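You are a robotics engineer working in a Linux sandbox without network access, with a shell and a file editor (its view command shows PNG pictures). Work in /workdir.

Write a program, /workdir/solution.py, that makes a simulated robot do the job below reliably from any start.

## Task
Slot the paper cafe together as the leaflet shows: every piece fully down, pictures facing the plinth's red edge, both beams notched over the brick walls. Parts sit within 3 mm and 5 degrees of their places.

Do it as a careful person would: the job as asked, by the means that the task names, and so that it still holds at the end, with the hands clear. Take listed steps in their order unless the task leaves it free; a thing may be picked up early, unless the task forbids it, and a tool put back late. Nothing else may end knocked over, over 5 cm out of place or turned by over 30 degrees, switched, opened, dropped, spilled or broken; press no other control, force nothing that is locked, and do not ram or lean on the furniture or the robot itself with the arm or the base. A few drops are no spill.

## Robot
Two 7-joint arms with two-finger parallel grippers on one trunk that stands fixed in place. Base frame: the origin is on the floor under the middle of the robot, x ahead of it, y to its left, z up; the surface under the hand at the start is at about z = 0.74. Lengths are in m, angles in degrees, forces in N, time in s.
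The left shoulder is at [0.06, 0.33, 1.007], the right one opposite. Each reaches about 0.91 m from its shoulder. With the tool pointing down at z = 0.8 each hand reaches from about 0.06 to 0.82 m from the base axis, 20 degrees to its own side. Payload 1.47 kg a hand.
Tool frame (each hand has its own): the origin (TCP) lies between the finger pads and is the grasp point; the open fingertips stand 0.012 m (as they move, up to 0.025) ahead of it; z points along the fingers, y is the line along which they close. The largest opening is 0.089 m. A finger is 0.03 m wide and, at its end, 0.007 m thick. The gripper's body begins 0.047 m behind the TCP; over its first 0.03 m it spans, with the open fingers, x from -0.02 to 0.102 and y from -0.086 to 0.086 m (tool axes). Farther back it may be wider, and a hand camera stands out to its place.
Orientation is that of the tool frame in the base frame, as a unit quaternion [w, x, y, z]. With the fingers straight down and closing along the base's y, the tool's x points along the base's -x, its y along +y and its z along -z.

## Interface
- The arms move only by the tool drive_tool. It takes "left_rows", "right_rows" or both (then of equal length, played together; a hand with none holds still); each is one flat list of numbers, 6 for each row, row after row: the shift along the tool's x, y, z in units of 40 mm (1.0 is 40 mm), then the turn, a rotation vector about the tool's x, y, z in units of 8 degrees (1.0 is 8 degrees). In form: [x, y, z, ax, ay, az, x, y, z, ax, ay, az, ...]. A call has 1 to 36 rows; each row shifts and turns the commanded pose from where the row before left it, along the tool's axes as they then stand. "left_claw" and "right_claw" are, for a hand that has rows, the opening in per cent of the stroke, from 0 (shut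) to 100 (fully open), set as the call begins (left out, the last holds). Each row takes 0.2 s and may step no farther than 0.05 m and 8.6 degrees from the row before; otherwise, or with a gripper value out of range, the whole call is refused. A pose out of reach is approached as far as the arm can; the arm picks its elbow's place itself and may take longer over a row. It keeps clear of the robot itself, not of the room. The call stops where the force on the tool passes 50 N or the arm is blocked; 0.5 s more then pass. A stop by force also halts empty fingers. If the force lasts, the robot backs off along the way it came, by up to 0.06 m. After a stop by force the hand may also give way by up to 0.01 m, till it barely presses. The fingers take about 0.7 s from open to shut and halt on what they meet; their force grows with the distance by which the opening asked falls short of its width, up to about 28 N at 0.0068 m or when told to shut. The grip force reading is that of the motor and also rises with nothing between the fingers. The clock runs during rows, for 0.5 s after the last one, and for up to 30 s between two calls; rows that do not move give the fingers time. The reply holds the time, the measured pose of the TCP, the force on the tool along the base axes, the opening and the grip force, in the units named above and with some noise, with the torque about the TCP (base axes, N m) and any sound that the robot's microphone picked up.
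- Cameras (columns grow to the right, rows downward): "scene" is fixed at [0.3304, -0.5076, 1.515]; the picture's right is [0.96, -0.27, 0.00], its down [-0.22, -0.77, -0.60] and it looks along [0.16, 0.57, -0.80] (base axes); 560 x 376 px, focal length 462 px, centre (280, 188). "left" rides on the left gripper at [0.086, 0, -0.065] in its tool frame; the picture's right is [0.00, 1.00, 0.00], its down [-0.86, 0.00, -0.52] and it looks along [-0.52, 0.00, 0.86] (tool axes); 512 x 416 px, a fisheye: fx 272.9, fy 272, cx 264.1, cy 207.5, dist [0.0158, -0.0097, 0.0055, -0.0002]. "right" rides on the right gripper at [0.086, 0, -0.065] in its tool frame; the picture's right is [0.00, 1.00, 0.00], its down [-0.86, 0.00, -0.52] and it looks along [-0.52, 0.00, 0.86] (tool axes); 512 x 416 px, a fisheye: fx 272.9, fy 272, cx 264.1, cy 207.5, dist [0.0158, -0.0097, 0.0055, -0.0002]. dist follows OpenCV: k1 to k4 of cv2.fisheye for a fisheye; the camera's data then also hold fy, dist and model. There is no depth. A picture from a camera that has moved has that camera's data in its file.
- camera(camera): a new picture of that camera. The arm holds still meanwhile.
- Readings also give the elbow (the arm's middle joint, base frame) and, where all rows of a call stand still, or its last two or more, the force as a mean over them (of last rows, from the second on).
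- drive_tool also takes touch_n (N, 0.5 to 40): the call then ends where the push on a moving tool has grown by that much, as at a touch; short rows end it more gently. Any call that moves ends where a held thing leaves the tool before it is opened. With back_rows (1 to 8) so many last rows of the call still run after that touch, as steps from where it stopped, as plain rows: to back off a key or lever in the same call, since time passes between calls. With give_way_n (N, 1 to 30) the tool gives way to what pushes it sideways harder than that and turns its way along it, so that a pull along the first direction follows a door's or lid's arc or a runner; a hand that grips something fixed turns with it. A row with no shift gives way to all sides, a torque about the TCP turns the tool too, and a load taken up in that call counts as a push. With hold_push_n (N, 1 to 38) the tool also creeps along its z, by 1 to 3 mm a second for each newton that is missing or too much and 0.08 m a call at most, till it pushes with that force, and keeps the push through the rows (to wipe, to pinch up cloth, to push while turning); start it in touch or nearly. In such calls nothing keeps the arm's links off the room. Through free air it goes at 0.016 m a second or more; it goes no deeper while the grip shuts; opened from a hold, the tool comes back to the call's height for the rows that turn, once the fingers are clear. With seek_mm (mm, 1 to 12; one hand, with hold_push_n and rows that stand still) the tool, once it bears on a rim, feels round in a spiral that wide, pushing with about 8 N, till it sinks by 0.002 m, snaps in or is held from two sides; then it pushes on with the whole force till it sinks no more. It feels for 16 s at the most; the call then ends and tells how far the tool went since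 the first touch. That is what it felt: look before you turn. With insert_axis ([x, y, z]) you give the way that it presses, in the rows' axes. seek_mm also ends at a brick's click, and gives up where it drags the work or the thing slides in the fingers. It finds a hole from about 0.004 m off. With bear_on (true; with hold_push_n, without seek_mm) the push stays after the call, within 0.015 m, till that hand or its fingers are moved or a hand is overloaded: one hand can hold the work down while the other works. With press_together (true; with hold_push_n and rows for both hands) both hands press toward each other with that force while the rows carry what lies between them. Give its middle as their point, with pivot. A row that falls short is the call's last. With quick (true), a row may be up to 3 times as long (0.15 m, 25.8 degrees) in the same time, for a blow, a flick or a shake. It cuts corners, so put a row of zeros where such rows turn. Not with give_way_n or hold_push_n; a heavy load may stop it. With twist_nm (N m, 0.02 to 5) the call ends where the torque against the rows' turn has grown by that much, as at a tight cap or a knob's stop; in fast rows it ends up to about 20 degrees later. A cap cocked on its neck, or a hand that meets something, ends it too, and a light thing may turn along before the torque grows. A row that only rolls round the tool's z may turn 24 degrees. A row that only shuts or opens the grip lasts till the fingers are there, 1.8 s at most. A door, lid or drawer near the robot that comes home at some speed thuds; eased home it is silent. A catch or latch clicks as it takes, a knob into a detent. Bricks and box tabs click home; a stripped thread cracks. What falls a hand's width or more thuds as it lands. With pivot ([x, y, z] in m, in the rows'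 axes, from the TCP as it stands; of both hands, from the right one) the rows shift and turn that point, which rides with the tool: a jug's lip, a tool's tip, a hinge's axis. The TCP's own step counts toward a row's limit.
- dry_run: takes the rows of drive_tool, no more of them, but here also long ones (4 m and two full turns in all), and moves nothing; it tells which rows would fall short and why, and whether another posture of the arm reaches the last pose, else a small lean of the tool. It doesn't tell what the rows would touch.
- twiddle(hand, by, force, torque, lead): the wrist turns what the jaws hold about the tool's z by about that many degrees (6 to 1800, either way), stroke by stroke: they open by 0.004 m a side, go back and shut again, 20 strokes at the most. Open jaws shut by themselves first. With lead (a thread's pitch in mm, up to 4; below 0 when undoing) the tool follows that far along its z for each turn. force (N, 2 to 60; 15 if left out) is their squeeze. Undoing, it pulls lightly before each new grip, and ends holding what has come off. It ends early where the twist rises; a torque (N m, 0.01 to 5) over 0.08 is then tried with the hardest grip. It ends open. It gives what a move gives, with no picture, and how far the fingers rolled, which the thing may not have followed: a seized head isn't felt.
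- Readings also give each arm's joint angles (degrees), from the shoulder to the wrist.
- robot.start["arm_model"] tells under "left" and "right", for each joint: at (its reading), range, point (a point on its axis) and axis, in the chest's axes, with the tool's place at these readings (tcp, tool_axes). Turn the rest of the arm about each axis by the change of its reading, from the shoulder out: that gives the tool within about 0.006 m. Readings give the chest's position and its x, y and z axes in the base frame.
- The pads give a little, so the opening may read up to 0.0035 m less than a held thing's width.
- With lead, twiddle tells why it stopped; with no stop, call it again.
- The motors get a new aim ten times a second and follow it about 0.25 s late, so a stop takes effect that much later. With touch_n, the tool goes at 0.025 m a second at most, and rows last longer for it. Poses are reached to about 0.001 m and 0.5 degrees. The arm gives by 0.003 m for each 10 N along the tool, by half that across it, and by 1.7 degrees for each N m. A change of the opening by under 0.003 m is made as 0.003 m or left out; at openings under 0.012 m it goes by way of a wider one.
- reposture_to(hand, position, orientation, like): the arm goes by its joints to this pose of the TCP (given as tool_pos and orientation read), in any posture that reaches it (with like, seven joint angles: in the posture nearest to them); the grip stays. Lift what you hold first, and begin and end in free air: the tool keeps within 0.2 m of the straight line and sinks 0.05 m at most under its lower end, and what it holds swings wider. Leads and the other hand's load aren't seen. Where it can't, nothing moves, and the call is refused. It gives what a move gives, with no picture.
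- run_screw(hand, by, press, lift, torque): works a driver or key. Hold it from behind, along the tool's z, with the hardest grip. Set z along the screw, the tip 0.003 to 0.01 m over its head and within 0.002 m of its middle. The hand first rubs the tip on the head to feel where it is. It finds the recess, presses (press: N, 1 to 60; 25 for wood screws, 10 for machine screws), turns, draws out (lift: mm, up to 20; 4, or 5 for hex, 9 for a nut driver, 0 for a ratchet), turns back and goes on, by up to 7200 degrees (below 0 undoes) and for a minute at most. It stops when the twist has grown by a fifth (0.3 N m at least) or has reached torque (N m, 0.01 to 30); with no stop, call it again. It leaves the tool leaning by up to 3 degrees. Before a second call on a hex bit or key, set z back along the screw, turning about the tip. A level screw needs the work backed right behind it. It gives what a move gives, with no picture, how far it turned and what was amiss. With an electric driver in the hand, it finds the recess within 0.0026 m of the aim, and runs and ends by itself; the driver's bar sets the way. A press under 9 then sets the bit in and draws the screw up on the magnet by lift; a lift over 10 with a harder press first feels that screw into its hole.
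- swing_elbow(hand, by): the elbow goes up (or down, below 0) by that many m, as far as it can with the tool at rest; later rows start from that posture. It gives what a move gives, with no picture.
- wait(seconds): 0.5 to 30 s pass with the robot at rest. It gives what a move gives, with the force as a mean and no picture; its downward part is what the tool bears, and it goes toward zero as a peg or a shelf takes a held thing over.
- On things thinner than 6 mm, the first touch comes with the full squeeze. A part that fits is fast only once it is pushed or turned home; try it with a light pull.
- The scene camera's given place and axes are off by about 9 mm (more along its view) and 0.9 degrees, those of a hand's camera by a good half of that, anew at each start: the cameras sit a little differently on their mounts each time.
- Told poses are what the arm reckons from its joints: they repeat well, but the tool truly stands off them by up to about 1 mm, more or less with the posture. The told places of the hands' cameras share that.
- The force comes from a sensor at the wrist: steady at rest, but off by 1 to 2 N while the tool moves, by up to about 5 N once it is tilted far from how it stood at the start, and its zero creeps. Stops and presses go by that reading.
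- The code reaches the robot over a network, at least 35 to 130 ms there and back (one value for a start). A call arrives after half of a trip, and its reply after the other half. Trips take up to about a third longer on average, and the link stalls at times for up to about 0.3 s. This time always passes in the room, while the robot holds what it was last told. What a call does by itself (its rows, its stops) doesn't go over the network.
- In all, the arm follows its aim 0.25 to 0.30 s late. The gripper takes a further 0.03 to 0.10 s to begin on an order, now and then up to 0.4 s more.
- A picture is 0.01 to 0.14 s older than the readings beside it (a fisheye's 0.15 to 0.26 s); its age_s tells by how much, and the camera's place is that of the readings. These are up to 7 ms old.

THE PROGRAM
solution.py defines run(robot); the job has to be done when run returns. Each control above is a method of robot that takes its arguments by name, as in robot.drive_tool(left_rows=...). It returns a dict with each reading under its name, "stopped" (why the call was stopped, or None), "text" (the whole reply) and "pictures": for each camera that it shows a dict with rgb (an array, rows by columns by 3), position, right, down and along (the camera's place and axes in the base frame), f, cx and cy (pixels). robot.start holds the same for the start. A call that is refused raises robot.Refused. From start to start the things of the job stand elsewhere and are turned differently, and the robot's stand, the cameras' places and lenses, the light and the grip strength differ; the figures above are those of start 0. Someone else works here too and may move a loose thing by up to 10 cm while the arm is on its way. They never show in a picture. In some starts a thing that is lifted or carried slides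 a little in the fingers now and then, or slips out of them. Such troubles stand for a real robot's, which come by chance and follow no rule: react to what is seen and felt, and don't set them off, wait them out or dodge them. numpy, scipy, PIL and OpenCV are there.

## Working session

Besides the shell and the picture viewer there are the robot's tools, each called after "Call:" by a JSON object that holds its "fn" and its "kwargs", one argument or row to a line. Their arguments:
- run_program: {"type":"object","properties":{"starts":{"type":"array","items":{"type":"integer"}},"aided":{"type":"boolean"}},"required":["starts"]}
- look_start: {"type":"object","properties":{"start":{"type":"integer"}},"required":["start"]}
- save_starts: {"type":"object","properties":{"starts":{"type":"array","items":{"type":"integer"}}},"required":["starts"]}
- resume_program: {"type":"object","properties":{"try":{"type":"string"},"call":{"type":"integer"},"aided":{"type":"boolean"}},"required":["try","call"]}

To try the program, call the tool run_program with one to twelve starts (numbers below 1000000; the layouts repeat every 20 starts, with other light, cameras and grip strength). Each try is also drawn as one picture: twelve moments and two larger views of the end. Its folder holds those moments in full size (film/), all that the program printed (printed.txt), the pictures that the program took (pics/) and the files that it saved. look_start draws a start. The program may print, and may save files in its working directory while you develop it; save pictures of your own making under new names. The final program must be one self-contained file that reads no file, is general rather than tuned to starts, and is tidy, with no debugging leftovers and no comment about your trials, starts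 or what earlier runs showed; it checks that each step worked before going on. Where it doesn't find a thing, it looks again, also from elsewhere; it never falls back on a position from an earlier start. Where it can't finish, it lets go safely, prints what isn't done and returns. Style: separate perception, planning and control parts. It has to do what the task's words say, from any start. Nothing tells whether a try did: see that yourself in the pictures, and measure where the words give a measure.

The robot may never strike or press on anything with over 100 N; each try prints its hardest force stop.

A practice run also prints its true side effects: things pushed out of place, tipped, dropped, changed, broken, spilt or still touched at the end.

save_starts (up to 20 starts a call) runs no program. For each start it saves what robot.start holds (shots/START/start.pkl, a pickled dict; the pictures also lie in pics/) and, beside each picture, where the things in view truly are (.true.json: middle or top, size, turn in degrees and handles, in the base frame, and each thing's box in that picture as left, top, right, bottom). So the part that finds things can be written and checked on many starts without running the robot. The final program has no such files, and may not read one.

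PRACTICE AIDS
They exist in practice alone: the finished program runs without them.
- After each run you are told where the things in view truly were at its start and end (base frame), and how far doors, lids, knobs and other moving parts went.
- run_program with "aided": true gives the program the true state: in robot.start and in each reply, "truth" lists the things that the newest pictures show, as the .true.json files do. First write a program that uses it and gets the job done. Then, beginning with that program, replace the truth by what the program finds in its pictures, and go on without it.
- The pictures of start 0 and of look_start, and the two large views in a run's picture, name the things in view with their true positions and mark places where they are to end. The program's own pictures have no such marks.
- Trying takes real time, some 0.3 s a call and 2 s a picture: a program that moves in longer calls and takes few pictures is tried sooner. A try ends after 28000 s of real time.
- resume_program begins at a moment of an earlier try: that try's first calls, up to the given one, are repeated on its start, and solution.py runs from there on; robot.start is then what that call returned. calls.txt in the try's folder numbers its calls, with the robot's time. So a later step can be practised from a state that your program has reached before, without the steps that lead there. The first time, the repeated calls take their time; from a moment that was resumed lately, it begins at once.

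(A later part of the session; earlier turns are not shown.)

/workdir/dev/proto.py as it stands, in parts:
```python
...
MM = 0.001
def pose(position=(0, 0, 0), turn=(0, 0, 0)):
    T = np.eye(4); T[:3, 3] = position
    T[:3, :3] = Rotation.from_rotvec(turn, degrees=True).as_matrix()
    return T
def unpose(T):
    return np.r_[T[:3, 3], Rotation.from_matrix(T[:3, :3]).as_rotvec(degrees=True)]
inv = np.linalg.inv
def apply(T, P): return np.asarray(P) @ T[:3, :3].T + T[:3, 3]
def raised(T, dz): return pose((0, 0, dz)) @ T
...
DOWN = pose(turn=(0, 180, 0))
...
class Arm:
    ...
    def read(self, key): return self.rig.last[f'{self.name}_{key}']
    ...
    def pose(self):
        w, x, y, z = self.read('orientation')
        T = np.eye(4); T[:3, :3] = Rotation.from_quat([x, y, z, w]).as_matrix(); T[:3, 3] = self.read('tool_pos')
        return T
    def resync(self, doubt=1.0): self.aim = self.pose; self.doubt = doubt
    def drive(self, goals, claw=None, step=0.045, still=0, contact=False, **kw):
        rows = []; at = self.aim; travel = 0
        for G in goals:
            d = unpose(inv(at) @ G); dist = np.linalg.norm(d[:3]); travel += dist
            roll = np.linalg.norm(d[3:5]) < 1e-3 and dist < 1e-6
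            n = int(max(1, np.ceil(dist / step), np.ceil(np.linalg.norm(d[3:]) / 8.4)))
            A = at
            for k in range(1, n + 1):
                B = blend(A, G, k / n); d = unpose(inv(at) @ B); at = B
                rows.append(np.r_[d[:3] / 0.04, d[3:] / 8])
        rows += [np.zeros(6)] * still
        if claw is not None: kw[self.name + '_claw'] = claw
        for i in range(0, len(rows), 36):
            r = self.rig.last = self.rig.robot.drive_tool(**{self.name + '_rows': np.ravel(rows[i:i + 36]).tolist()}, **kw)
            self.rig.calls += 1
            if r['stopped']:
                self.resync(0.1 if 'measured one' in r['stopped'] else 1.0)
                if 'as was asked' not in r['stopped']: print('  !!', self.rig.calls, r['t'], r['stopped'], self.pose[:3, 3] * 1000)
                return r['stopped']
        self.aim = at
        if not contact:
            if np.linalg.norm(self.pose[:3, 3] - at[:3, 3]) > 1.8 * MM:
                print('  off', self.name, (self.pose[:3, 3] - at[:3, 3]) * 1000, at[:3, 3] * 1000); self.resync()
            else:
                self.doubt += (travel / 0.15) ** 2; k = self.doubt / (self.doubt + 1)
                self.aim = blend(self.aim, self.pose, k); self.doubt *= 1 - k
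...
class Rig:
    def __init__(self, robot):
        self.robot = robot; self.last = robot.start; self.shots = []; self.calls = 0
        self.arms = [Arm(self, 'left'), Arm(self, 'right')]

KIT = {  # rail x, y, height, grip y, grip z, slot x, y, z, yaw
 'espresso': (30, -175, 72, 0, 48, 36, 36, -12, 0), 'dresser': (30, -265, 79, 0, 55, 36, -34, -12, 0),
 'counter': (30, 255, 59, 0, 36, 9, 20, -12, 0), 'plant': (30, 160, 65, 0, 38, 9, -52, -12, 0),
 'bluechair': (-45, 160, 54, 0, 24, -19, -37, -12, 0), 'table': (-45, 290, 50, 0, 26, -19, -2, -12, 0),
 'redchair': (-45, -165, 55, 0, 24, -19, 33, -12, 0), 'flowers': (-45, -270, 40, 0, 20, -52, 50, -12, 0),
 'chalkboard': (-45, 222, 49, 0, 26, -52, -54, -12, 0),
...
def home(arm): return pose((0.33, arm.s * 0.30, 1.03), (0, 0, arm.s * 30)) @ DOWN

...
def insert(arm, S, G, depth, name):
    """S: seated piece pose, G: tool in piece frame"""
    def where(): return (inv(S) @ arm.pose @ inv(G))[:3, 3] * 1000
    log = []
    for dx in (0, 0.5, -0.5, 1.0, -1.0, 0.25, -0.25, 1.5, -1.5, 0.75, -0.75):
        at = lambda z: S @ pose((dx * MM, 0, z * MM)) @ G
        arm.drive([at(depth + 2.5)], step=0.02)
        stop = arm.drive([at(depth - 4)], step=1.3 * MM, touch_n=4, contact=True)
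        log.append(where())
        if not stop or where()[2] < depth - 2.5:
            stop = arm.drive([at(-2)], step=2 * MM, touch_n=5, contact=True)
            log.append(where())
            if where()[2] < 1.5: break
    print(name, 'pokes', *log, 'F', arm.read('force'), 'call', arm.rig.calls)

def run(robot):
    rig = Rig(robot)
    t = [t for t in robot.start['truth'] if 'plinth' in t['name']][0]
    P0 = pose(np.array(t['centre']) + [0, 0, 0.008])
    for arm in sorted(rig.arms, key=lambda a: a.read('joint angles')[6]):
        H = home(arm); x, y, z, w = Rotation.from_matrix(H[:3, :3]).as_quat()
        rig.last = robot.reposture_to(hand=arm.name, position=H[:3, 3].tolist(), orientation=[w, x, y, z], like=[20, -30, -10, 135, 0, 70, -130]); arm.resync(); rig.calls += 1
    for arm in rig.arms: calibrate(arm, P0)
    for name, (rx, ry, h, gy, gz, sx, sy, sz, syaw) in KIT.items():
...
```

View /workdir/view/beams.png

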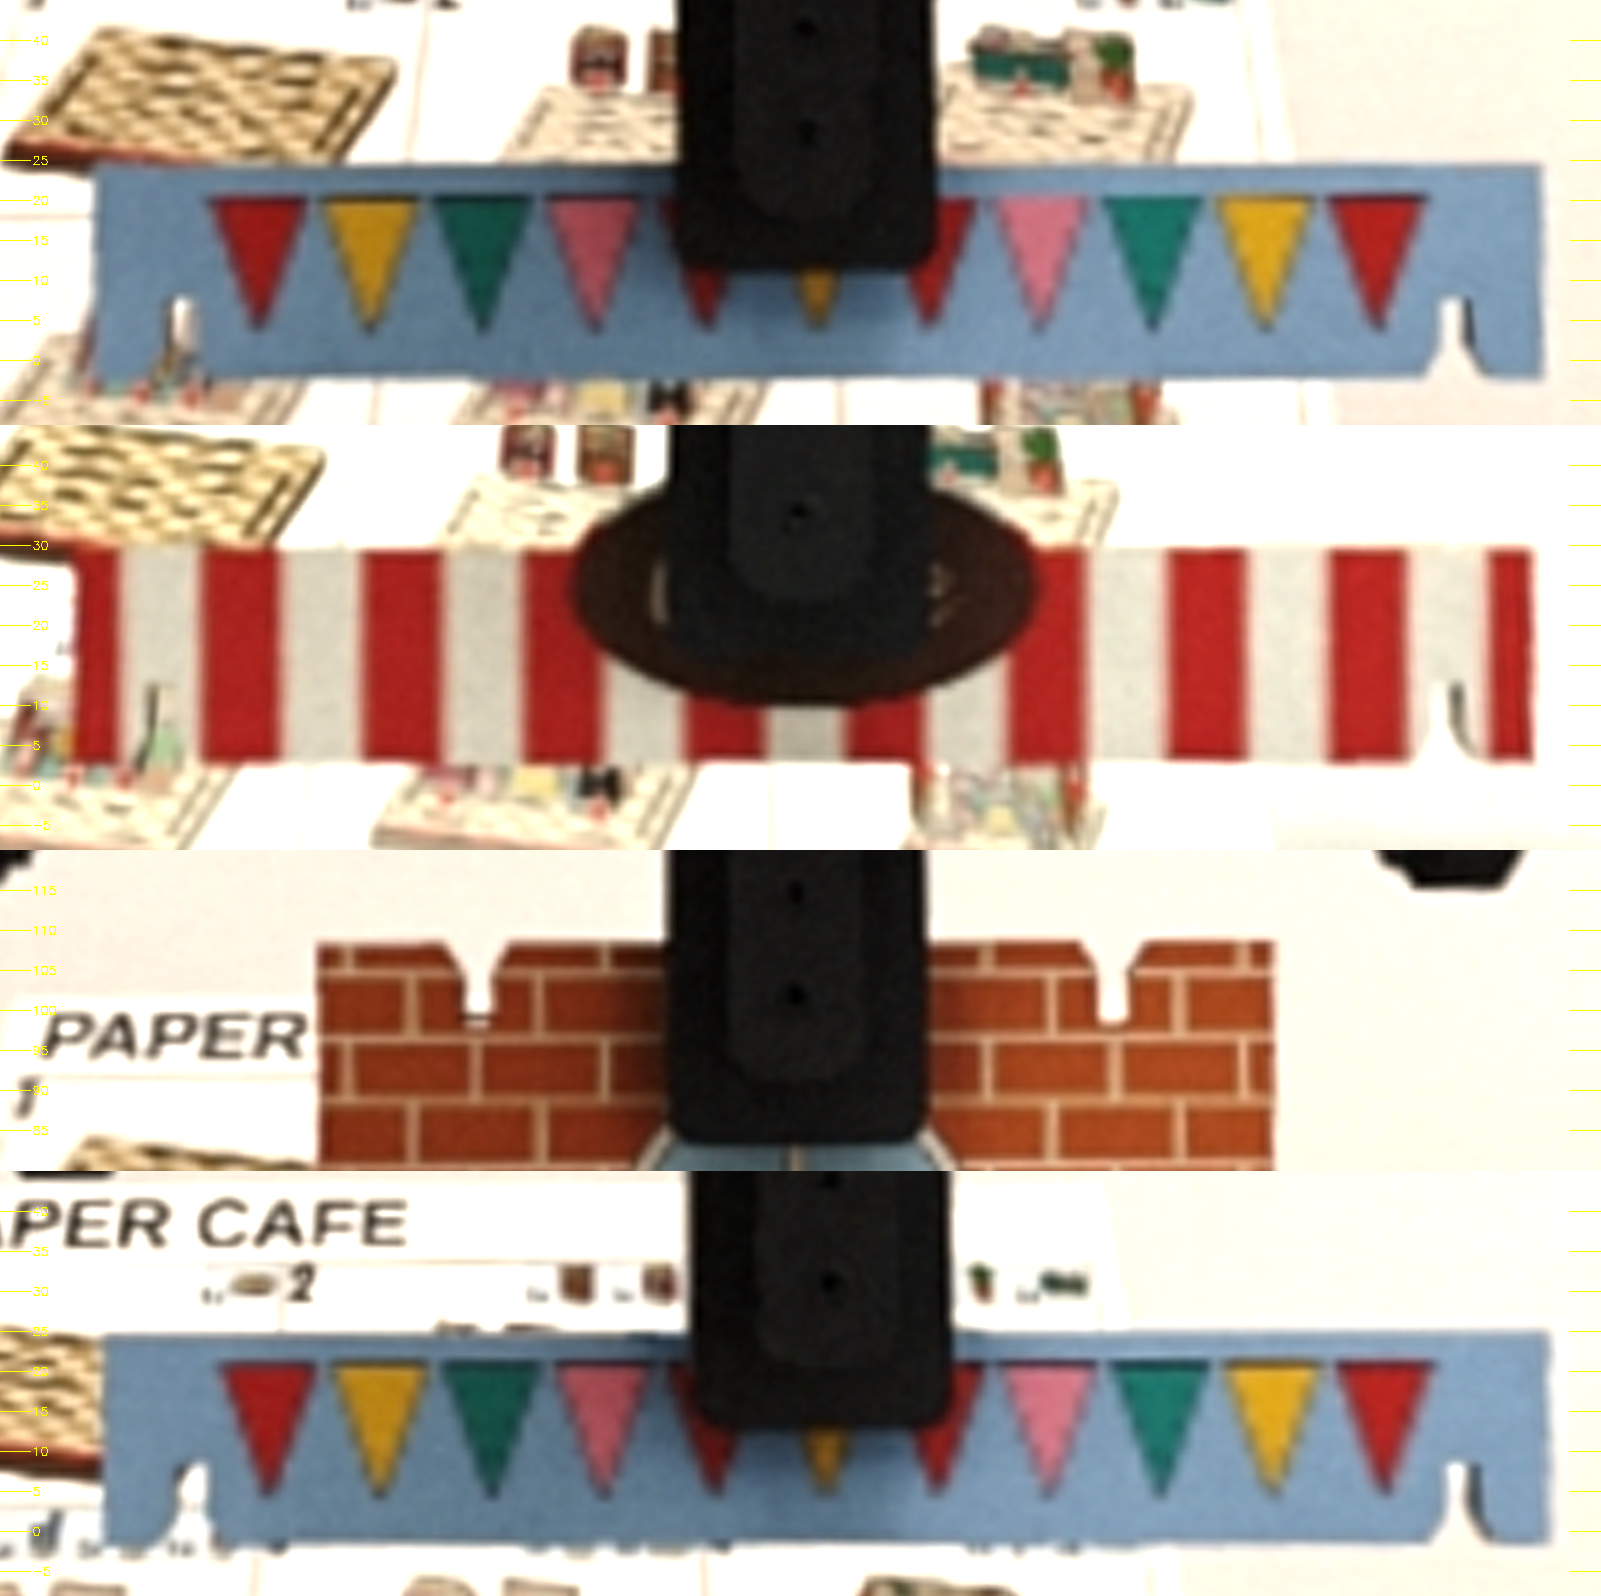

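```bash
cd /workdir; cat > dev/t3.py <<'E'
import sys; sys.path.insert(0,'dev')
from t2 import *
sel=[s for s in S if s['tag'] in('bunting','bunting_done','awning','awning_done')]
W=np.vstack([np.hstack([cv2.resize(s['rgb'][::-1,::-1],None,fx=2,fy=2,interpolation=cv2.INTER_CUBIC) for s in sel[i:i+2]]) for i in (0,2)])
cv2.imwrite('view/done.png',W[...,::-1])
for t in sel[-1]['truth']: print(t)
E
python dev/t3.py; grep -E "^(bunting|awning) pokes" runs/009_start10/printed.txt; ls shots/0 shots/0/pics; python -c "
import json;d=json.load(open('shots/0/pics/000_scene.true.json'));print(json.dumps(d)[:1500])"
```

```text
{'name': 'espresso machine cutout', 'centre': [0.457, 0.047, 0.792], 'size': [0.051, 0.003, 0.072], 'yaw': -90.0, 'tilt': 0, 'foot_top_z': [0.755, 0.828]}
{'name': 'dresser cutout', 'centre': [0.456, -0.023, 0.795], 'size': [0.053, 0.003, 0.079], 'yaw': -90.0, 'tilt': 0, 'foot_top_z': [0.755, 0.834]}
{'name': 'counter cutout', 'centre': [0.43, 0.03, 0.785], 'size': [0.08, 0.003, 0.059], 'yaw': -90.0, 'tilt': 0, 'foot_top_z': [0.755, 0.815]}
{'name': 'pot plant cutout', 'centre': [0.429, -0.041, 0.788], 'size': [0.031, 0.003, 0.065], 'yaw': -90.0, 'tilt': 0, 'foot_top_z': [0.755, 0.82]}
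{'name': 'red chair cutout', 'centre': [0.401, 0.044, 0.783], 'size': [0.025, 0.003, 0.055], 'yaw': -90.0, 'tilt': 0, 'foot_top_z': [0.755, 0.81]}
{'name': 'round table cutout', 'centre': [0.401, 0.008, 0.78], 'size': [0.037, 0.003, 0.05], 'yaw': -90.0, 'tilt': 0, 'foot_top_z': [0.755, 0.805]}
{'name': 'blue chair cutout', 'centre': [0.401, -0.026, 0.783], 'size': [0.024, 0.003, 0.054], 'yaw': -90.0, 'tilt': 0, 'foot_top_z': [0.755, 0.81]}
{'name': 'flower box cutout', 'centre': [0.369, 0.061, 0.776], 'size': [0.039, 0.003, 0.04], 'yaw': -90.0, 'tilt': 0, 'foot_top_z': [0.755, 0.796]}
{'name': 'chalkboard cutout', 'centre': [0.368, -0.043, 0.78], 'size': [0.031, 0.003, 0.049], 'yaw': -90.0, 'tilt': 0, 'foot_top_z': [0.755, 0.804]}
{'name': 'striped wall cutout', 'centre': [0.485, 0.01, 0.811], 'size': [0.148, 0.003, 0.112], 'yaw': -90.0, 'tilt': 0, 'foot_top_z': [0.755, 0.867]}
{'name': 'brick wall cutout', 'centre': [0.421, 0.093, 0.811], 'size': [0.12, 0.003, 0.112], 'yaw': 0.0, 'tilt': 3, 'foot_top_z': [0.756, 0.867]}
{'name': 'brick wall cutout', 'centre': [0.42, -0.069, 0.811], 'size': [0.12, 0.003, 0.112], 'yaw': 180.0, 'tilt': 0, 'foot_top_z': [0.755, 0.867]}
{'name': 'bunting beam cutout', 'centre': [0.46, 0.01, 0.865], 'size': [0.182, 0.003, 0.027], 'yaw': -90.0, 'tilt': 4, 'foot_top_z': [0.846, 0.884]}
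{'name': 'awning beam cutout', 'centre': [0.38, 0.01, 0.871], 'size': [0.182, 0.003, 0.038], 'yaw': -90.0, 'tilt': 4, 'foot_top_z': [0.846, 0.896]}
{'name': 'chequered plinth', 'centre': [0.42, 0.011, 0.759], 'size': [0.184, 0.15, 0.016], 'yaw': -90.0, 'tilt': 0, 'foot_top_z': [0.751, 0.767]}
{'name': 'blue project board', 'centre': [0.426, 0.01, 0.751], 'size': [0.66, 0.3, 0.022], 'yaw': -90.0, 'tilt': 0, 'foot_top_z': [0.74, 0.762]}
bunting pokes [ 0.45  0.2  16.29] [0.41 0.17 4.39] [ 0.17 -0.42 15.59] [ 0.58 -0.39  3.69] [-0.18  0.13 15.99] [-0.48 -0.06  4.09] [ 1.35  0.   15.89] [ 0.71 -0.34  3.79] [-0.94 -0.12 15.79] [-0.43 -0.2   3.89] [ 0.26  0.41 16.09] [ 0.26 -0.4   3.89] [ 0.26  0.3  15.29] [ 0.26 -0.09  3.89] [ 1.01 -0.48 16.19] [ 0.75 -0.6   3.89] [-1.33  0.38 15.39] [-1.13  0.1   3.99] [ 0.77  0.59 16.09] [ 0.57 -0.21  3.99] [-0.76  0.31 15.79] [ 0.04 -0.4   3.69] F [0.0, 0.1, 0.2] call 520
awning pokes [ 0.12  0.79 16.22] [0.46 0.67 9.22] [ 0.94  0.28 16.02] [0.36 0.22 8.52] [ 0.17 -0.48 16.02] [0.41 0.2  7.12] [ 0.43  0.56 15.82] [0.22 0.81 4.82] [-0.42  0.22 15.52] [-0.56  0.42  4.62] [ 0.37 -0.18 15.12] [0.72 0.93 4.92] [-0.23 -0.11 15.12] [0.5  0.68 4.92] [ 0.8  -0.78 15.82] [0.56 0.36 4.52] [-1.79 -0.67 15.82] [-1.13 -0.16  4.52] [ 0.94 -0.26 15.72] [1.04 0.28 4.72] [-0.59 -0.14 15.92] [-1.05 -0.05  4.32] F [-0.8, 0.2, 0.7] call 575
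shots/0:
pics
start.pkl

shots/0/pics:
000_left.json
000_left.png
000_left.true.json
000_right.json
000_right.png
000_right.true.json
000_scene.json
000_scene.png
000_scene.true.json
{"time_s": 0.0, "things": [{"name": "espresso machine cutout", "centre": [0.45, -0.115, 0.787], "size": [0.051, 0.003, 0.072], "yaw": -90.0, "tilt": 0, "foot_top_z": [0.751, 0.823], "box": [282, 239, 292, 276]}, {"name": "dresser cutout", "centre": [0.45, -0.205, 0.79], "size": [0.053, 0.003, 0.079], "yaw": -90.0, "tilt": 0, "foot_top_z": [0.751, 0.83], "box": [296, 279, 308, 325]}, {"name": "counter cutout", "centre": [0.45, 0.315, 0.781], "size": [0.08, 0.003, 0.059], "yaw": -90.0, "tilt": 0, "foot_top_z": [0.751, 0.81], "box": [233, 86, 242, 118]}, {"name": "pot plant cutout", "centre": [0.45, 0.22, 0.783], "size": [0.031, 0.003, 0.065], "yaw": -90.0, "tilt": 0, "foot_top_z": [0.751, 0.816], "box": [243, 115, 248, 140]}, {"name": "red chair cutout", "centre": [0.375, -0.105, 0.778], "size": [0.025, 0.003, 0.055], "yaw": -90.0, "tilt": 0, "foot_top_z": [0.751, 0.806], "box": [241, 252, 247, 276]}, {"name": "round table cutout", "centre": [0.375, 0.35, 0.776], "size": [0.037, 0.003, 0.05], "yaw": -90.0, "tilt": 0, "foot_top_z": [0.751, 0.801], "box": [200, 87, 206, 108]}, {"name": "blue chair cutout", "centre": [0.375, 0.22, 0.778], "size": [0.024, 0.003, 0.054], "yaw": -90.0, "tilt": 0, "foot_top_z": [0.751, 0.805], "box": [211, 129, 215, 147]}, {"name": "flower box cutout", "centre": [0.375, -0.21, 0.771], "size": [0.039, 0.003, 0.04], "yaw": -90.0, "tilt": 0, "foot_top_z": [0.751, 0.791], "box": [255, 309, 262, 335]}, {"name": "chalkboard cutout", "centre": [0.375, 0.282,
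```

View /workdir/view/done.png

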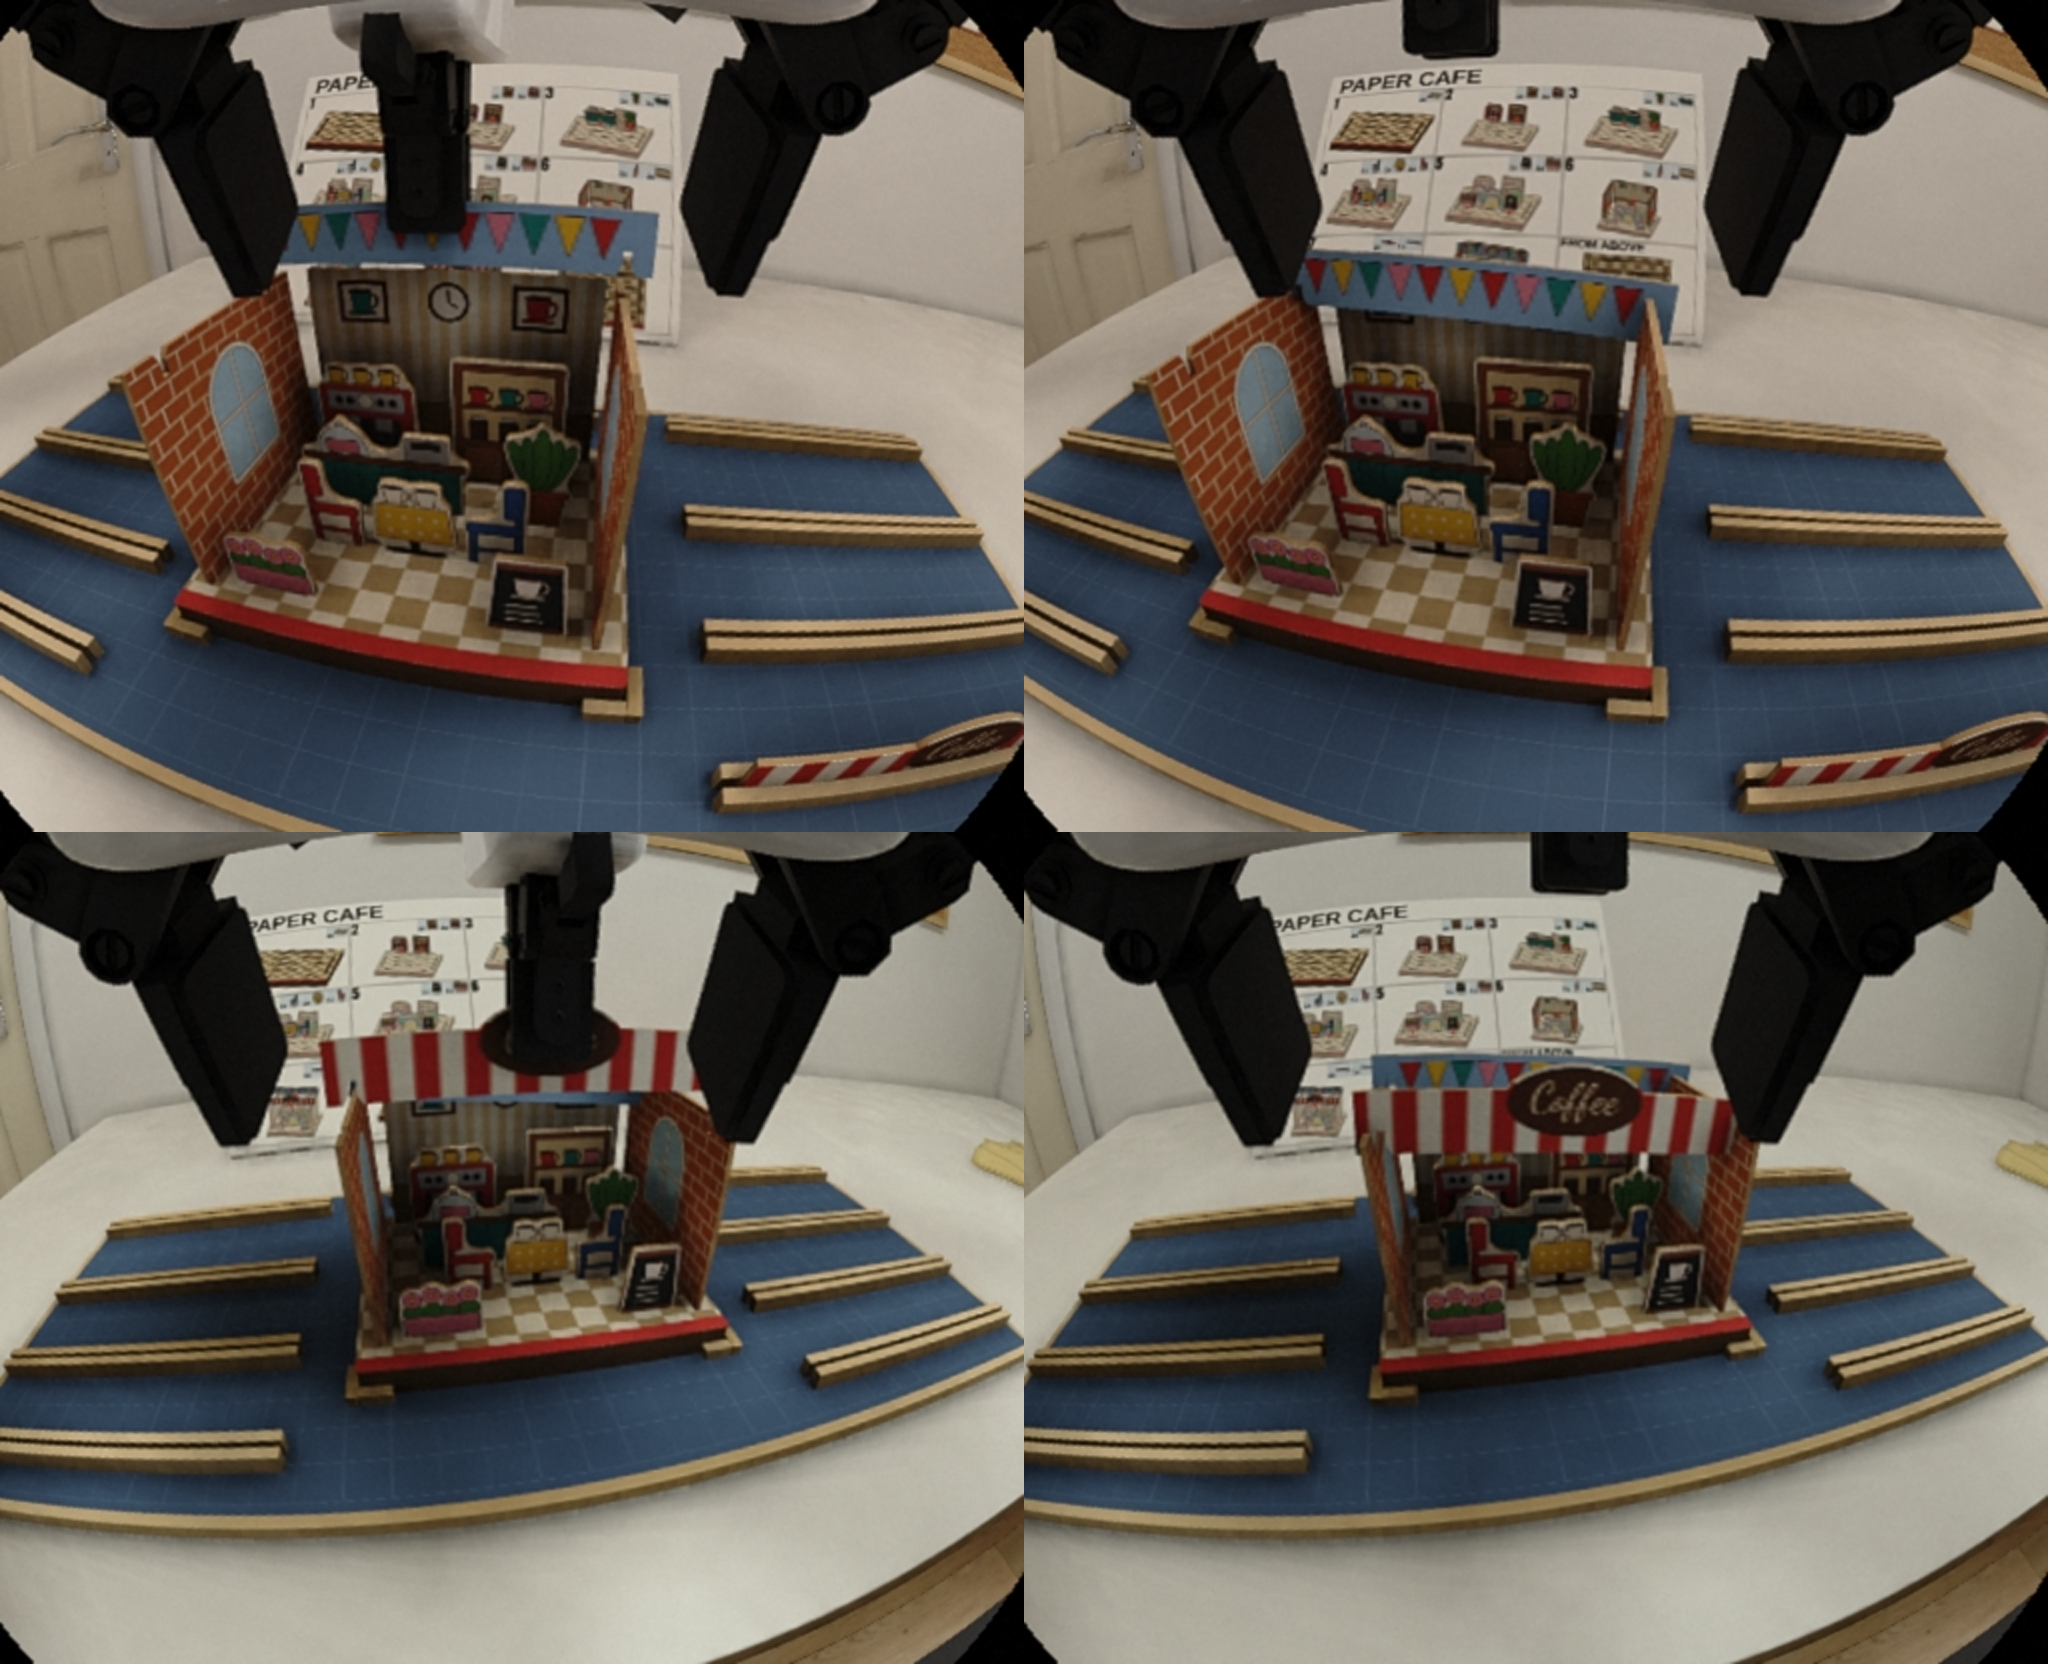

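```bash
cd /workdir; cat > dev/t4.py <<'E'
import sys,pickle
S=pickle.load(open(sys.argv[1],'rb'))
seen={}
for i,s in enumerate(S):
    for t in s['truth'] or []:
        key=t['name']+('L' if t['centre'][1]>0.02 else 'R' if 'brick' in t['name'] else '') if 'brick' in t['name'] else t['name']
        val=(tuple(t['centre']),t['yaw'],t['tilt'],tuple(t['foot_top_z']))
        if seen.get(key)!=val and key in seen and ('brick' in key or 'beam' in key or 'strip' in key or 'board'==key[-5:] or 'plinth' in key or t['tilt']): print(i,s['tag'],key,val)
        seen[key]=val
E
python dev/t4.py runs/009_start10/shots.pkl; echo; python dev/t4.py runs/008_start14/shots.pkl
```

```text
49 espresso_done espresso machine cutout ((0.458, 0.047, 0.792), -90.0, 3, (0.755, 0.828))
55 dresser_done dresser cutout ((0.457, -0.023, 0.795), -90.0, 1, (0.755, 0.834))
55 dresser_done chequered plinth ((0.421, 0.01, 0.759), -90.0, 0, (0.751, 0.767))
62 plant_show chequered plinth ((0.42, 0.01, 0.759), -90.0, 0, (0.751, 0.767))
68 bluechair_show blue chair cutout ((0.495, 0.0, 0.945), -90.0, 1, (0.917, 0.972))
71 bluechair blue chair cutout ((0.401, -0.026, 0.801), -90.0, 1, (0.773, 0.828))
73 bluechair_done espresso machine cutout ((0.457, 0.046, 0.792), -90.0, 3, (0.755, 0.828))
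79 table_done chequered plinth ((0.419, 0.01, 0.759), -90.0, 0, (0.751, 0.767))
80 redchair_show espresso machine cutout ((0.456, 0.046, 0.792), -90.0, 1, (0.755, 0.828))
80 redchair_show striped wall cutout ((0.548, 0.01, 0.807), -90.0, 0, (0.751, 0.862))
80 redchair_show brick wall cutoutR ((0.541, -0.212, 0.807), -90.0, 0, (0.751, 0.862))
80 redchair_show awning beam cutout ((0.311, -0.212, 0.77), -90.0, 0, (0.751, 0.789))
80 redchair_show chequered plinth ((0.42, 0.01, 0.759), -90.0, 0, (0.751, 0.767))
80 redchair_show blue project board ((0.426, 0.01, 0.751), -90.0, 0, (0.74, 0.762))
97 chalkboard_done chequered plinth ((0.42, 0.011, 0.759), -90.0, 0, (0.751, 0.767))
98 brickL_show brick wall cutoutR ((0.522, 0.001, 0.949), -90.0, 0, (0.893, 1.005))
98 brickL_show brick wall cutoutR ((0.541, -0.212, 0.807), -90.0, 0, (0.751, 0.862))
99 brickL_show brick wall cutoutR ((0.522, 0.001, 0.949), -90.0, 0, (0.893, 1.005))
99 brickL_show brick wall cutoutR ((0.541, -0.212, 0.807), -90.0, 0, (0.751, 0.862))
100 brickL_show brick wall cutoutR ((0.521, 0.001, 0.949), -90.0, 0, (0.893, 1.005))
100 brickL_show brick wall cutoutR ((0.541, -0.212, 0.807), -90.0, 0, (0.751, 0.862))
101 brickL brick wall cutoutL ((0.418, 0.089, 0.833), 0.0, 0, (0.777, 0.889))
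103 brickL_done brick wall cutoutL ((0.42, 0.091, 0.811), 0.0, 0, (0.755, 0.867))
104 brickR_show brick wall cutoutR ((0.521, 0.0, 0.95), -90.0, 0, (0.894, 1.006))
105 brickR_show brick wall cutoutR ((0.521, 0.001, 0.95), -90.0, 0, (0.894, 1.006))
106 brickR_show brick wall cutoutR ((0.52, 0.001, 0.95), -90.0, 0, (0.894, 1.006))
107 brickR brick wall cutoutL ((0.42, 0.089, 0.812), 0.0, 2, (0.755, 0.869))
107 brickR brick wall cutoutR ((0.422, -0.071, 0.834), -180.0, 0, (0.778, 0.89))
108 brickR_own brick wall cutoutL ((0.42, 0.089, 0.812), 0.0, 3, (0.755, 0.869))
109 brickR_done brick wall cutoutL ((0.419, 0.089, 0.812), 0.0, 3, (0.755, 0.869))
109 brickR_done brick wall cutoutR ((0.421, -0.069, 0.811), -180.0, 0, (0.755, 0.867))
110 striped_show striped wall cutout ((0.521, 0.0, 0.949), -90.0, 0, (0.893, 1.004))
110 striped_show brick wall cutoutL ((0.42, 0.093, 0.811), 0.0, 3, (0.756, 0.867))
111 striped_show striped wall cutout ((0.521, 0.0, 0.948), -90.0, 0, (0.893, 1.004))
113 striped striped wall cutout ((0.484, 0.011, 0.833), -90.0, 0, (0.777, 0.889))
115 striped_done striped wall cutout ((0.484, 0.01, 0.811), -90.0, 0, (0.755, 0.867))
116 bunting_show counter cutout ((0.43, 0.03, 0.785), -90.0, 1, (0.755, 0.815))
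116 bunting_show striped wall cutout ((0.485, 0.01, 0.811), -90.0, 0, (0.755, 0.867))
116 bunting_show brick wall cutoutL ((0.421, 0.093, 0.811), 0.0, 3, (0.756, 0.867))
116 bunting_show brick wall cutoutR ((0.421, -0.069, 0.811), 180.0, 0, (0.755, 0.867))
116 bunting_show bunting beam cutout ((0.52, 0.0, 0.949), -90.0, 0, (0.935, 0.963))
116 bunting_show chequered plinth ((0.421, 0.011, 0.759), -90.0, 0, (0.751, 0.767))
117 bunting_show bunting beam cutout ((0.52, -0.001, 0.949), -90.0, 0, (0.935, 0.963))
118 bunting_show bunting beam cutout ((0.52, 0.0, 0.949), -90.0, 0, (0.935, 0.963))
119 bunting bunting beam cutout ((0.46, 0.01, 0.89), -90.0, 0, (0.876, 0.903))
121 bunting_done brick wall cutoutR ((0.421, -0.07, 0.811), 180.0, 0, (0.755, 0.867))
121 bunting_done bunting beam cutout ((0.461, 0.009, 0.865), -90.0, 4, (0.846, 0.884))
122 awning_show striped wall cutout ((0.484, 0.01, 0.811), -90.0, 0, (0.755, 0.867))
122 awning_show brick wall cutoutR ((0.42, -0.07, 0.811), 180.0, 0, (0.755, 0.867))
122 awning_show bunting beam cutout ((0.46, 0.009, 0.865), -90.0, 4, (0.846, 0.884))
122 awning_show awning beam cutout ((0.521, -0.001, 0.951), -90.0, 0, (0.932, 0.971))
122 awning_show chequered plinth ((0.42, 0.011, 0.759), -90.0, 0, (0.751, 0.767))
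123 awning_show awning beam cutout ((0.521, -0.001, 0.951), -90.0, 0, (0.931, 0.971))
124 awning_show awning beam cutout ((0.521, -0.001, 0.951), -90.0, 0, (0.932, 0.971))
125 awning awning beam cutout ((0.379, 0.01, 0.897), -90.0, 0, (0.878, 0.916))
127 awning_done striped wall cutout ((0.485, 0.01, 0.811), -90.0, 0, (0.755, 0.867))
127 awning_done brick wall cutoutR ((0.42, -0.069, 0.811), 180.0, 0, (0.755, 0.867))
127 awning_done bunting beam cutout ((0.46, 0.01, 0.865), -90.0, 4, (0.846, 0.884))
127 awning_done awning beam cutout ((0.38, 0.01, 0.871), -90.0, 4, (0.846, 0.896))

10 espresso striped wall cutout ((0.646, -0.04, 0.807), -90.0, 0, (0.751, 0.862))
10 espresso brick wall cutoutL ((0.639, 0.182, 0.807), -90.0, 0, (0.751, 0.862))
10 espresso brick wall cutoutR ((0.638, -0.262, 0.807), -90.0, 0, (0.751, 0.862))
10 espresso bunting beam cutout ((0.409, 0.183, 0.764), -90.0, 0, (0.751, 0.778))
10 espresso awning beam cutout ((0.408, -0.261, 0.77), -90.0, 0, (0.751, 0.789))
10 espresso chequered plinth ((0.519, -0.04, 0.759), -90.0, 0, (0.751, 0.767))
10 espresso blue project board ((0.524, -0.04, 0.751), -90.0, 0, (0.74, 0.762))
12 espresso_done espresso machine cutout ((0.557, -0.004, 0.792), -90.0, 3, (0.755, 0.828))
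13 dresser espresso machine cutout ((0.556, -0.004, 0.792), -91.0, 3, (0.755, 0.828))
13 dresser striped wall cutout ((0.645, -0.04, 0.807), -90.0, 0, (0.751, 0.862))
13 dresser brick wall cutoutR ((0.637, -0.262, 0.807), -90.0, 0, (0.751, 0.862))
13 dresser awning beam cutout ((0.407, -0.261, 0.77), -90.0, 0, (0.751, 0.789))
13 dresser chequered plinth ((0.518, -0.04, 0.759), -91.0, 0, (0.751, 0.767))
13 dresser blue project board ((0.523, -0.04, 0.751), -90.0, 0, (0.74, 0.762))
15 dresser_done espresso machine cutout ((0.556, -0.004, 0.792), -90.0, 3, (0.755, 0.828))
15 dresser_done dresser cutout ((0.553, -0.074, 0.795), -90.0, 3, (0.755, 0.834))
15 dresser_done chequered plinth ((0.518, -0.04, 0.759), -90.0, 0, (0.751, 0.767))
18 plant pot plant cutout ((0.53, -0.092, 0.809), -91.0, 1, (0.777, 0.842))
20 plant_done dresser cutout ((0.556, -0.074, 0.795), -90.0, 3, (0.755, 0.834))
20 plant_done pot plant cutout ((0.526, -0.092, 0.788), -90.0, 2, (0.755, 0.82))
21 bluechair blue chair cutout ((0.501, -0.076, 0.805), -90.0, 1, (0.778, 0.832))
23 bluechair_done chequered plinth ((0.519, -0.04, 0.759), -90.0, 0, (0.751, 0.767))
29 flowers pot plant cutout ((0.526, -0.092, 0.788), -90.0, 3, (0.755, 0.82))
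34 brickL_lost brick wall cutoutL ((0.638, 0.182, 0.807), -90.0, 1, (0.751, 0.863))
36 brickR brick wall cutoutR ((0.519, -0.121, 0.833), 180.0, 0, (0.777, 0.89))
38 brickR_done espresso machine cutout ((0.557, -0.005, 0.792), -90.0, 3, (0.755, 0.828))
38 brickR_done pot plant cutout ((0.527, -0.092, 0.788), -90.0, 3, (0.755, 0.82))
38 brickR_done brick wall cutoutR ((0.519, -0.12, 0.811), 180.0, 0, (0.755, 0.867))
39 striped striped wall cutout ((0.584, -0.04, 0.833), -90.0, 0, (0.777, 0.889))
41 striped_done striped wall cutout ((0.582, -0.039, 0.811), -91.0, 0, (0.755, 0.867))
41 striped_done brick wall cutoutL ((0.638, 0.182, 0.807), -90.0, 2, (0.751, 0.863))
41 striped_done brick wall cutoutR ((0.518, -0.119, 0.811), 180.0, 0, (0.755, 0.867))
41 striped_done chequered plinth ((0.518, -0.039, 0.759), -90.0, 0, (0.751, 0.767))
44 awning awning beam cutout ((0.48, -0.041, 0.894), -91.0, 0, (0.874, 0.913))
45 awning_own awning beam cutout ((0.48, -0.04, 0.894), -91.0, 0, (0.874, 0.913))
46 awning_done brick wall cutoutR ((0.518, -0.117, 0.811), 180.0, 3, (0.756, 0.867))
46 awning_done awning beam cutout ((0.479, -0.033, 0.853), -90.0, 10, (0.818, 0.887))
```

```bash
cd /workdir; python - <<'E'
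src=open('dev/proto.py').read()
head=src[:src.index('def run(robot):')]
head=head.replace("            self.rig.calls += 1\n            if r['stopped']:","            self.rig.calls += 1; self.rig.log.append((self.rig.tag, self.name, {k: v for k, v in r.items() if k != 'pictures'}))\n            if r['stopped']:")
head=head.replace("self.shots = []; self.calls = 0","self.shots = []; self.calls = 0; self.log = []; self.tag = ''")
head=head.replace("print('  off', self.name, (self.pose[:3, 3] - at[:3, 3]) * 1000, at[:3, 3] * 1000); ","")
body='''
NAMES = dict(espresso='espresso', dresser='dresser', counter='counter', plant='plant', bluechair='blue chair', table='table', redchair='red chair', flowers='flower', chalkboard='chalk', brickL='brick', brickR='brick', striped='striped', bunting='bunting', awning='awning')
def run(robot):
    rig = Rig(robot)
    def thing(key, near=None):
        ts = [t for t in rig.last['truth'] if key in t['name']]
        return min(ts, key=lambda t: 0 if near is None else np.linalg.norm(np.array(t['centre']) - near)) if ts else None
    def plinth():
        t = thing('plinth'); return pose(np.array(t['centre']) + [0, 0, 0.008], (0, 0, t['yaw'] + 90))
    for arm in sorted(rig.arms, key=lambda a: a.read('joint angles')[6]):
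        H = home(arm); x, y, z, w = Rotation.from_matrix(H[:3, :3]).as_quat()
        rig.last = robot.reposture_to(hand=arm.name, position=H[:3, 3].tolist(), orientation=[w, x, y, z], like=[20, -30, -10, 135, 0, 70, -130]); arm.resync(); rig.calls += 1
    for c in ('scene', 'left', 'right'): robot.camera(camera=c)
    rig.arms[0].drive([], still=1)
    for name, (rx, ry, h, gy, gz, sx, sy, sz, syaw) in KIT.items():
        P0 = plinth(); rig.tag = name + ' go'
        def reach(a): return max(np.linalg.norm(apply(P0, np.array(q) * MM)[:2] - [0.06, a.s * 0.33]) for q in ((rx, ry, 0), (sx, sy, 0)))
        arm, other = sorted(rig.arms, key=lambda a: reach(a) - 0.02 * a.s * np.sign(ry))
        G = pose((0, gy * MM, (gz + 25) * MM), (0, 0, arm.s * 90)) @ DOWN
        top = lambda T, z: raised(T, P0[2, 3] + z - T[2, 3])
        clear = 0.12 if h > 100 or sz > 0 else 0.08
        if np.linalg.norm(other.pose[:3, 3] - home(other)[:3, 3]) > 0.01: other.drive([raised(other.aim, 0.04), home(other)])
        Rl = P0 @ pose((rx * MM, ry * MM, -0.016))
        for attempt in range(3):
            rig.tag = name + ' go'
            arm.drive([top(Rl, 0.13) @ G, raised(Rl, h * MM - gz * MM + 0.01) @ G], claw=12)
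            t = thing(NAMES[name], Rl[:3, 3])
            if t is None: print(name, 'not in truth'); R2 = plinth() @ pose((rx * MM, ry * MM, -0.016))
            else: R2 = pose(np.array(t['centre']) - [0, 0, h * MM / 2], (0, 0, t['yaw'] + 90))
            if np.linalg.norm(R2[:3, 3] - Rl[:3, 3]) > 0.003: print(name, 'MOVED', unpose(inv(Rl) @ R2) * [1000, 1000, 1000, 1, 1, 1], t and t['tilt'], 'plinth', unpose(inv(P0) @ plinth()) * [1000, 1000, 1000, 1, 1, 1])
            if t and t['tilt'] > 8: break
            Rl = R2
            arm.drive([raised(Rl, h * MM - gz * MM + 0.01) @ G]); arm.drive([Rl @ G], step=0.015)
            rig.tag = name + ' shut'; arm.drive([], claw=0, still=3, contact=True)
            S = plinth() @ pose(np.array([sx, sy, sz]) * MM, (0, 0, arm.s * syaw))
            depth = 12 if sz < 0 else 20
            hover = raised(S, (depth + 10) * MM)
            rig.tag = name + ' carry'
            stop = arm.drive([raised(Rl, 0.02) @ G], step=0.01) or arm.drive([top(Rl, clear) @ G]) or arm.drive([top(S, clear) @ G]) or arm.drive([hover @ G])
            if stop or arm.read('finger_gap') < 0.002:
                rig.tag = name + ' lost'; arm.drive([top(arm.aim, 0.25)], still=5); print(name, 'LOST', stop, thing(NAMES[name], Rl[:3, 3])); continue
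            t = thing(NAMES[name], arm.pose[:3, 3])
            if t:
                off = apply(G @ inv(arm.pose), t['centre']) * 1000 - [0, 0, h / 2]
                if np.abs(off).max() > 1.6 or t['tilt']: print(name, 'SLID', off, t['tilt'], t['yaw'], t['foot_top_z'])
                if np.abs(off).max() > 1.6: G = pose((0, -off[1] * MM, -off[2] * MM)) @ G
            S = plinth() @ pose(np.array([sx, sy, sz]) * MM, (0, 0, arm.s * syaw))
            rig.tag = name + ' insert'; insert(arm, S, G, depth, name)
            rig.tag = name + ' open'; arm.drive([], claw=12, still=3, contact=True)
            rig.tag = name + ' away'; arm.drive([raised(arm.aim, 0.04)], step=0.02)
            break
        arm.drive([top(arm.aim, 0.22)])
    for arm in rig.arms: arm.drive([home(arm)])
    pickle.dump(rig.log, open('log.pkl', 'wb'))
'''
head=head.replace("    print(name, 'pokes', *log,","    if len(log) > 2: print(name, 'pokes', *log[:6], len(log),")
open('dev/stat.py','w').write(head+body)
E
cp dev/stat.py solution.py; mv dev/stat.py dev/stat1.py
```

```text
(no output)
```

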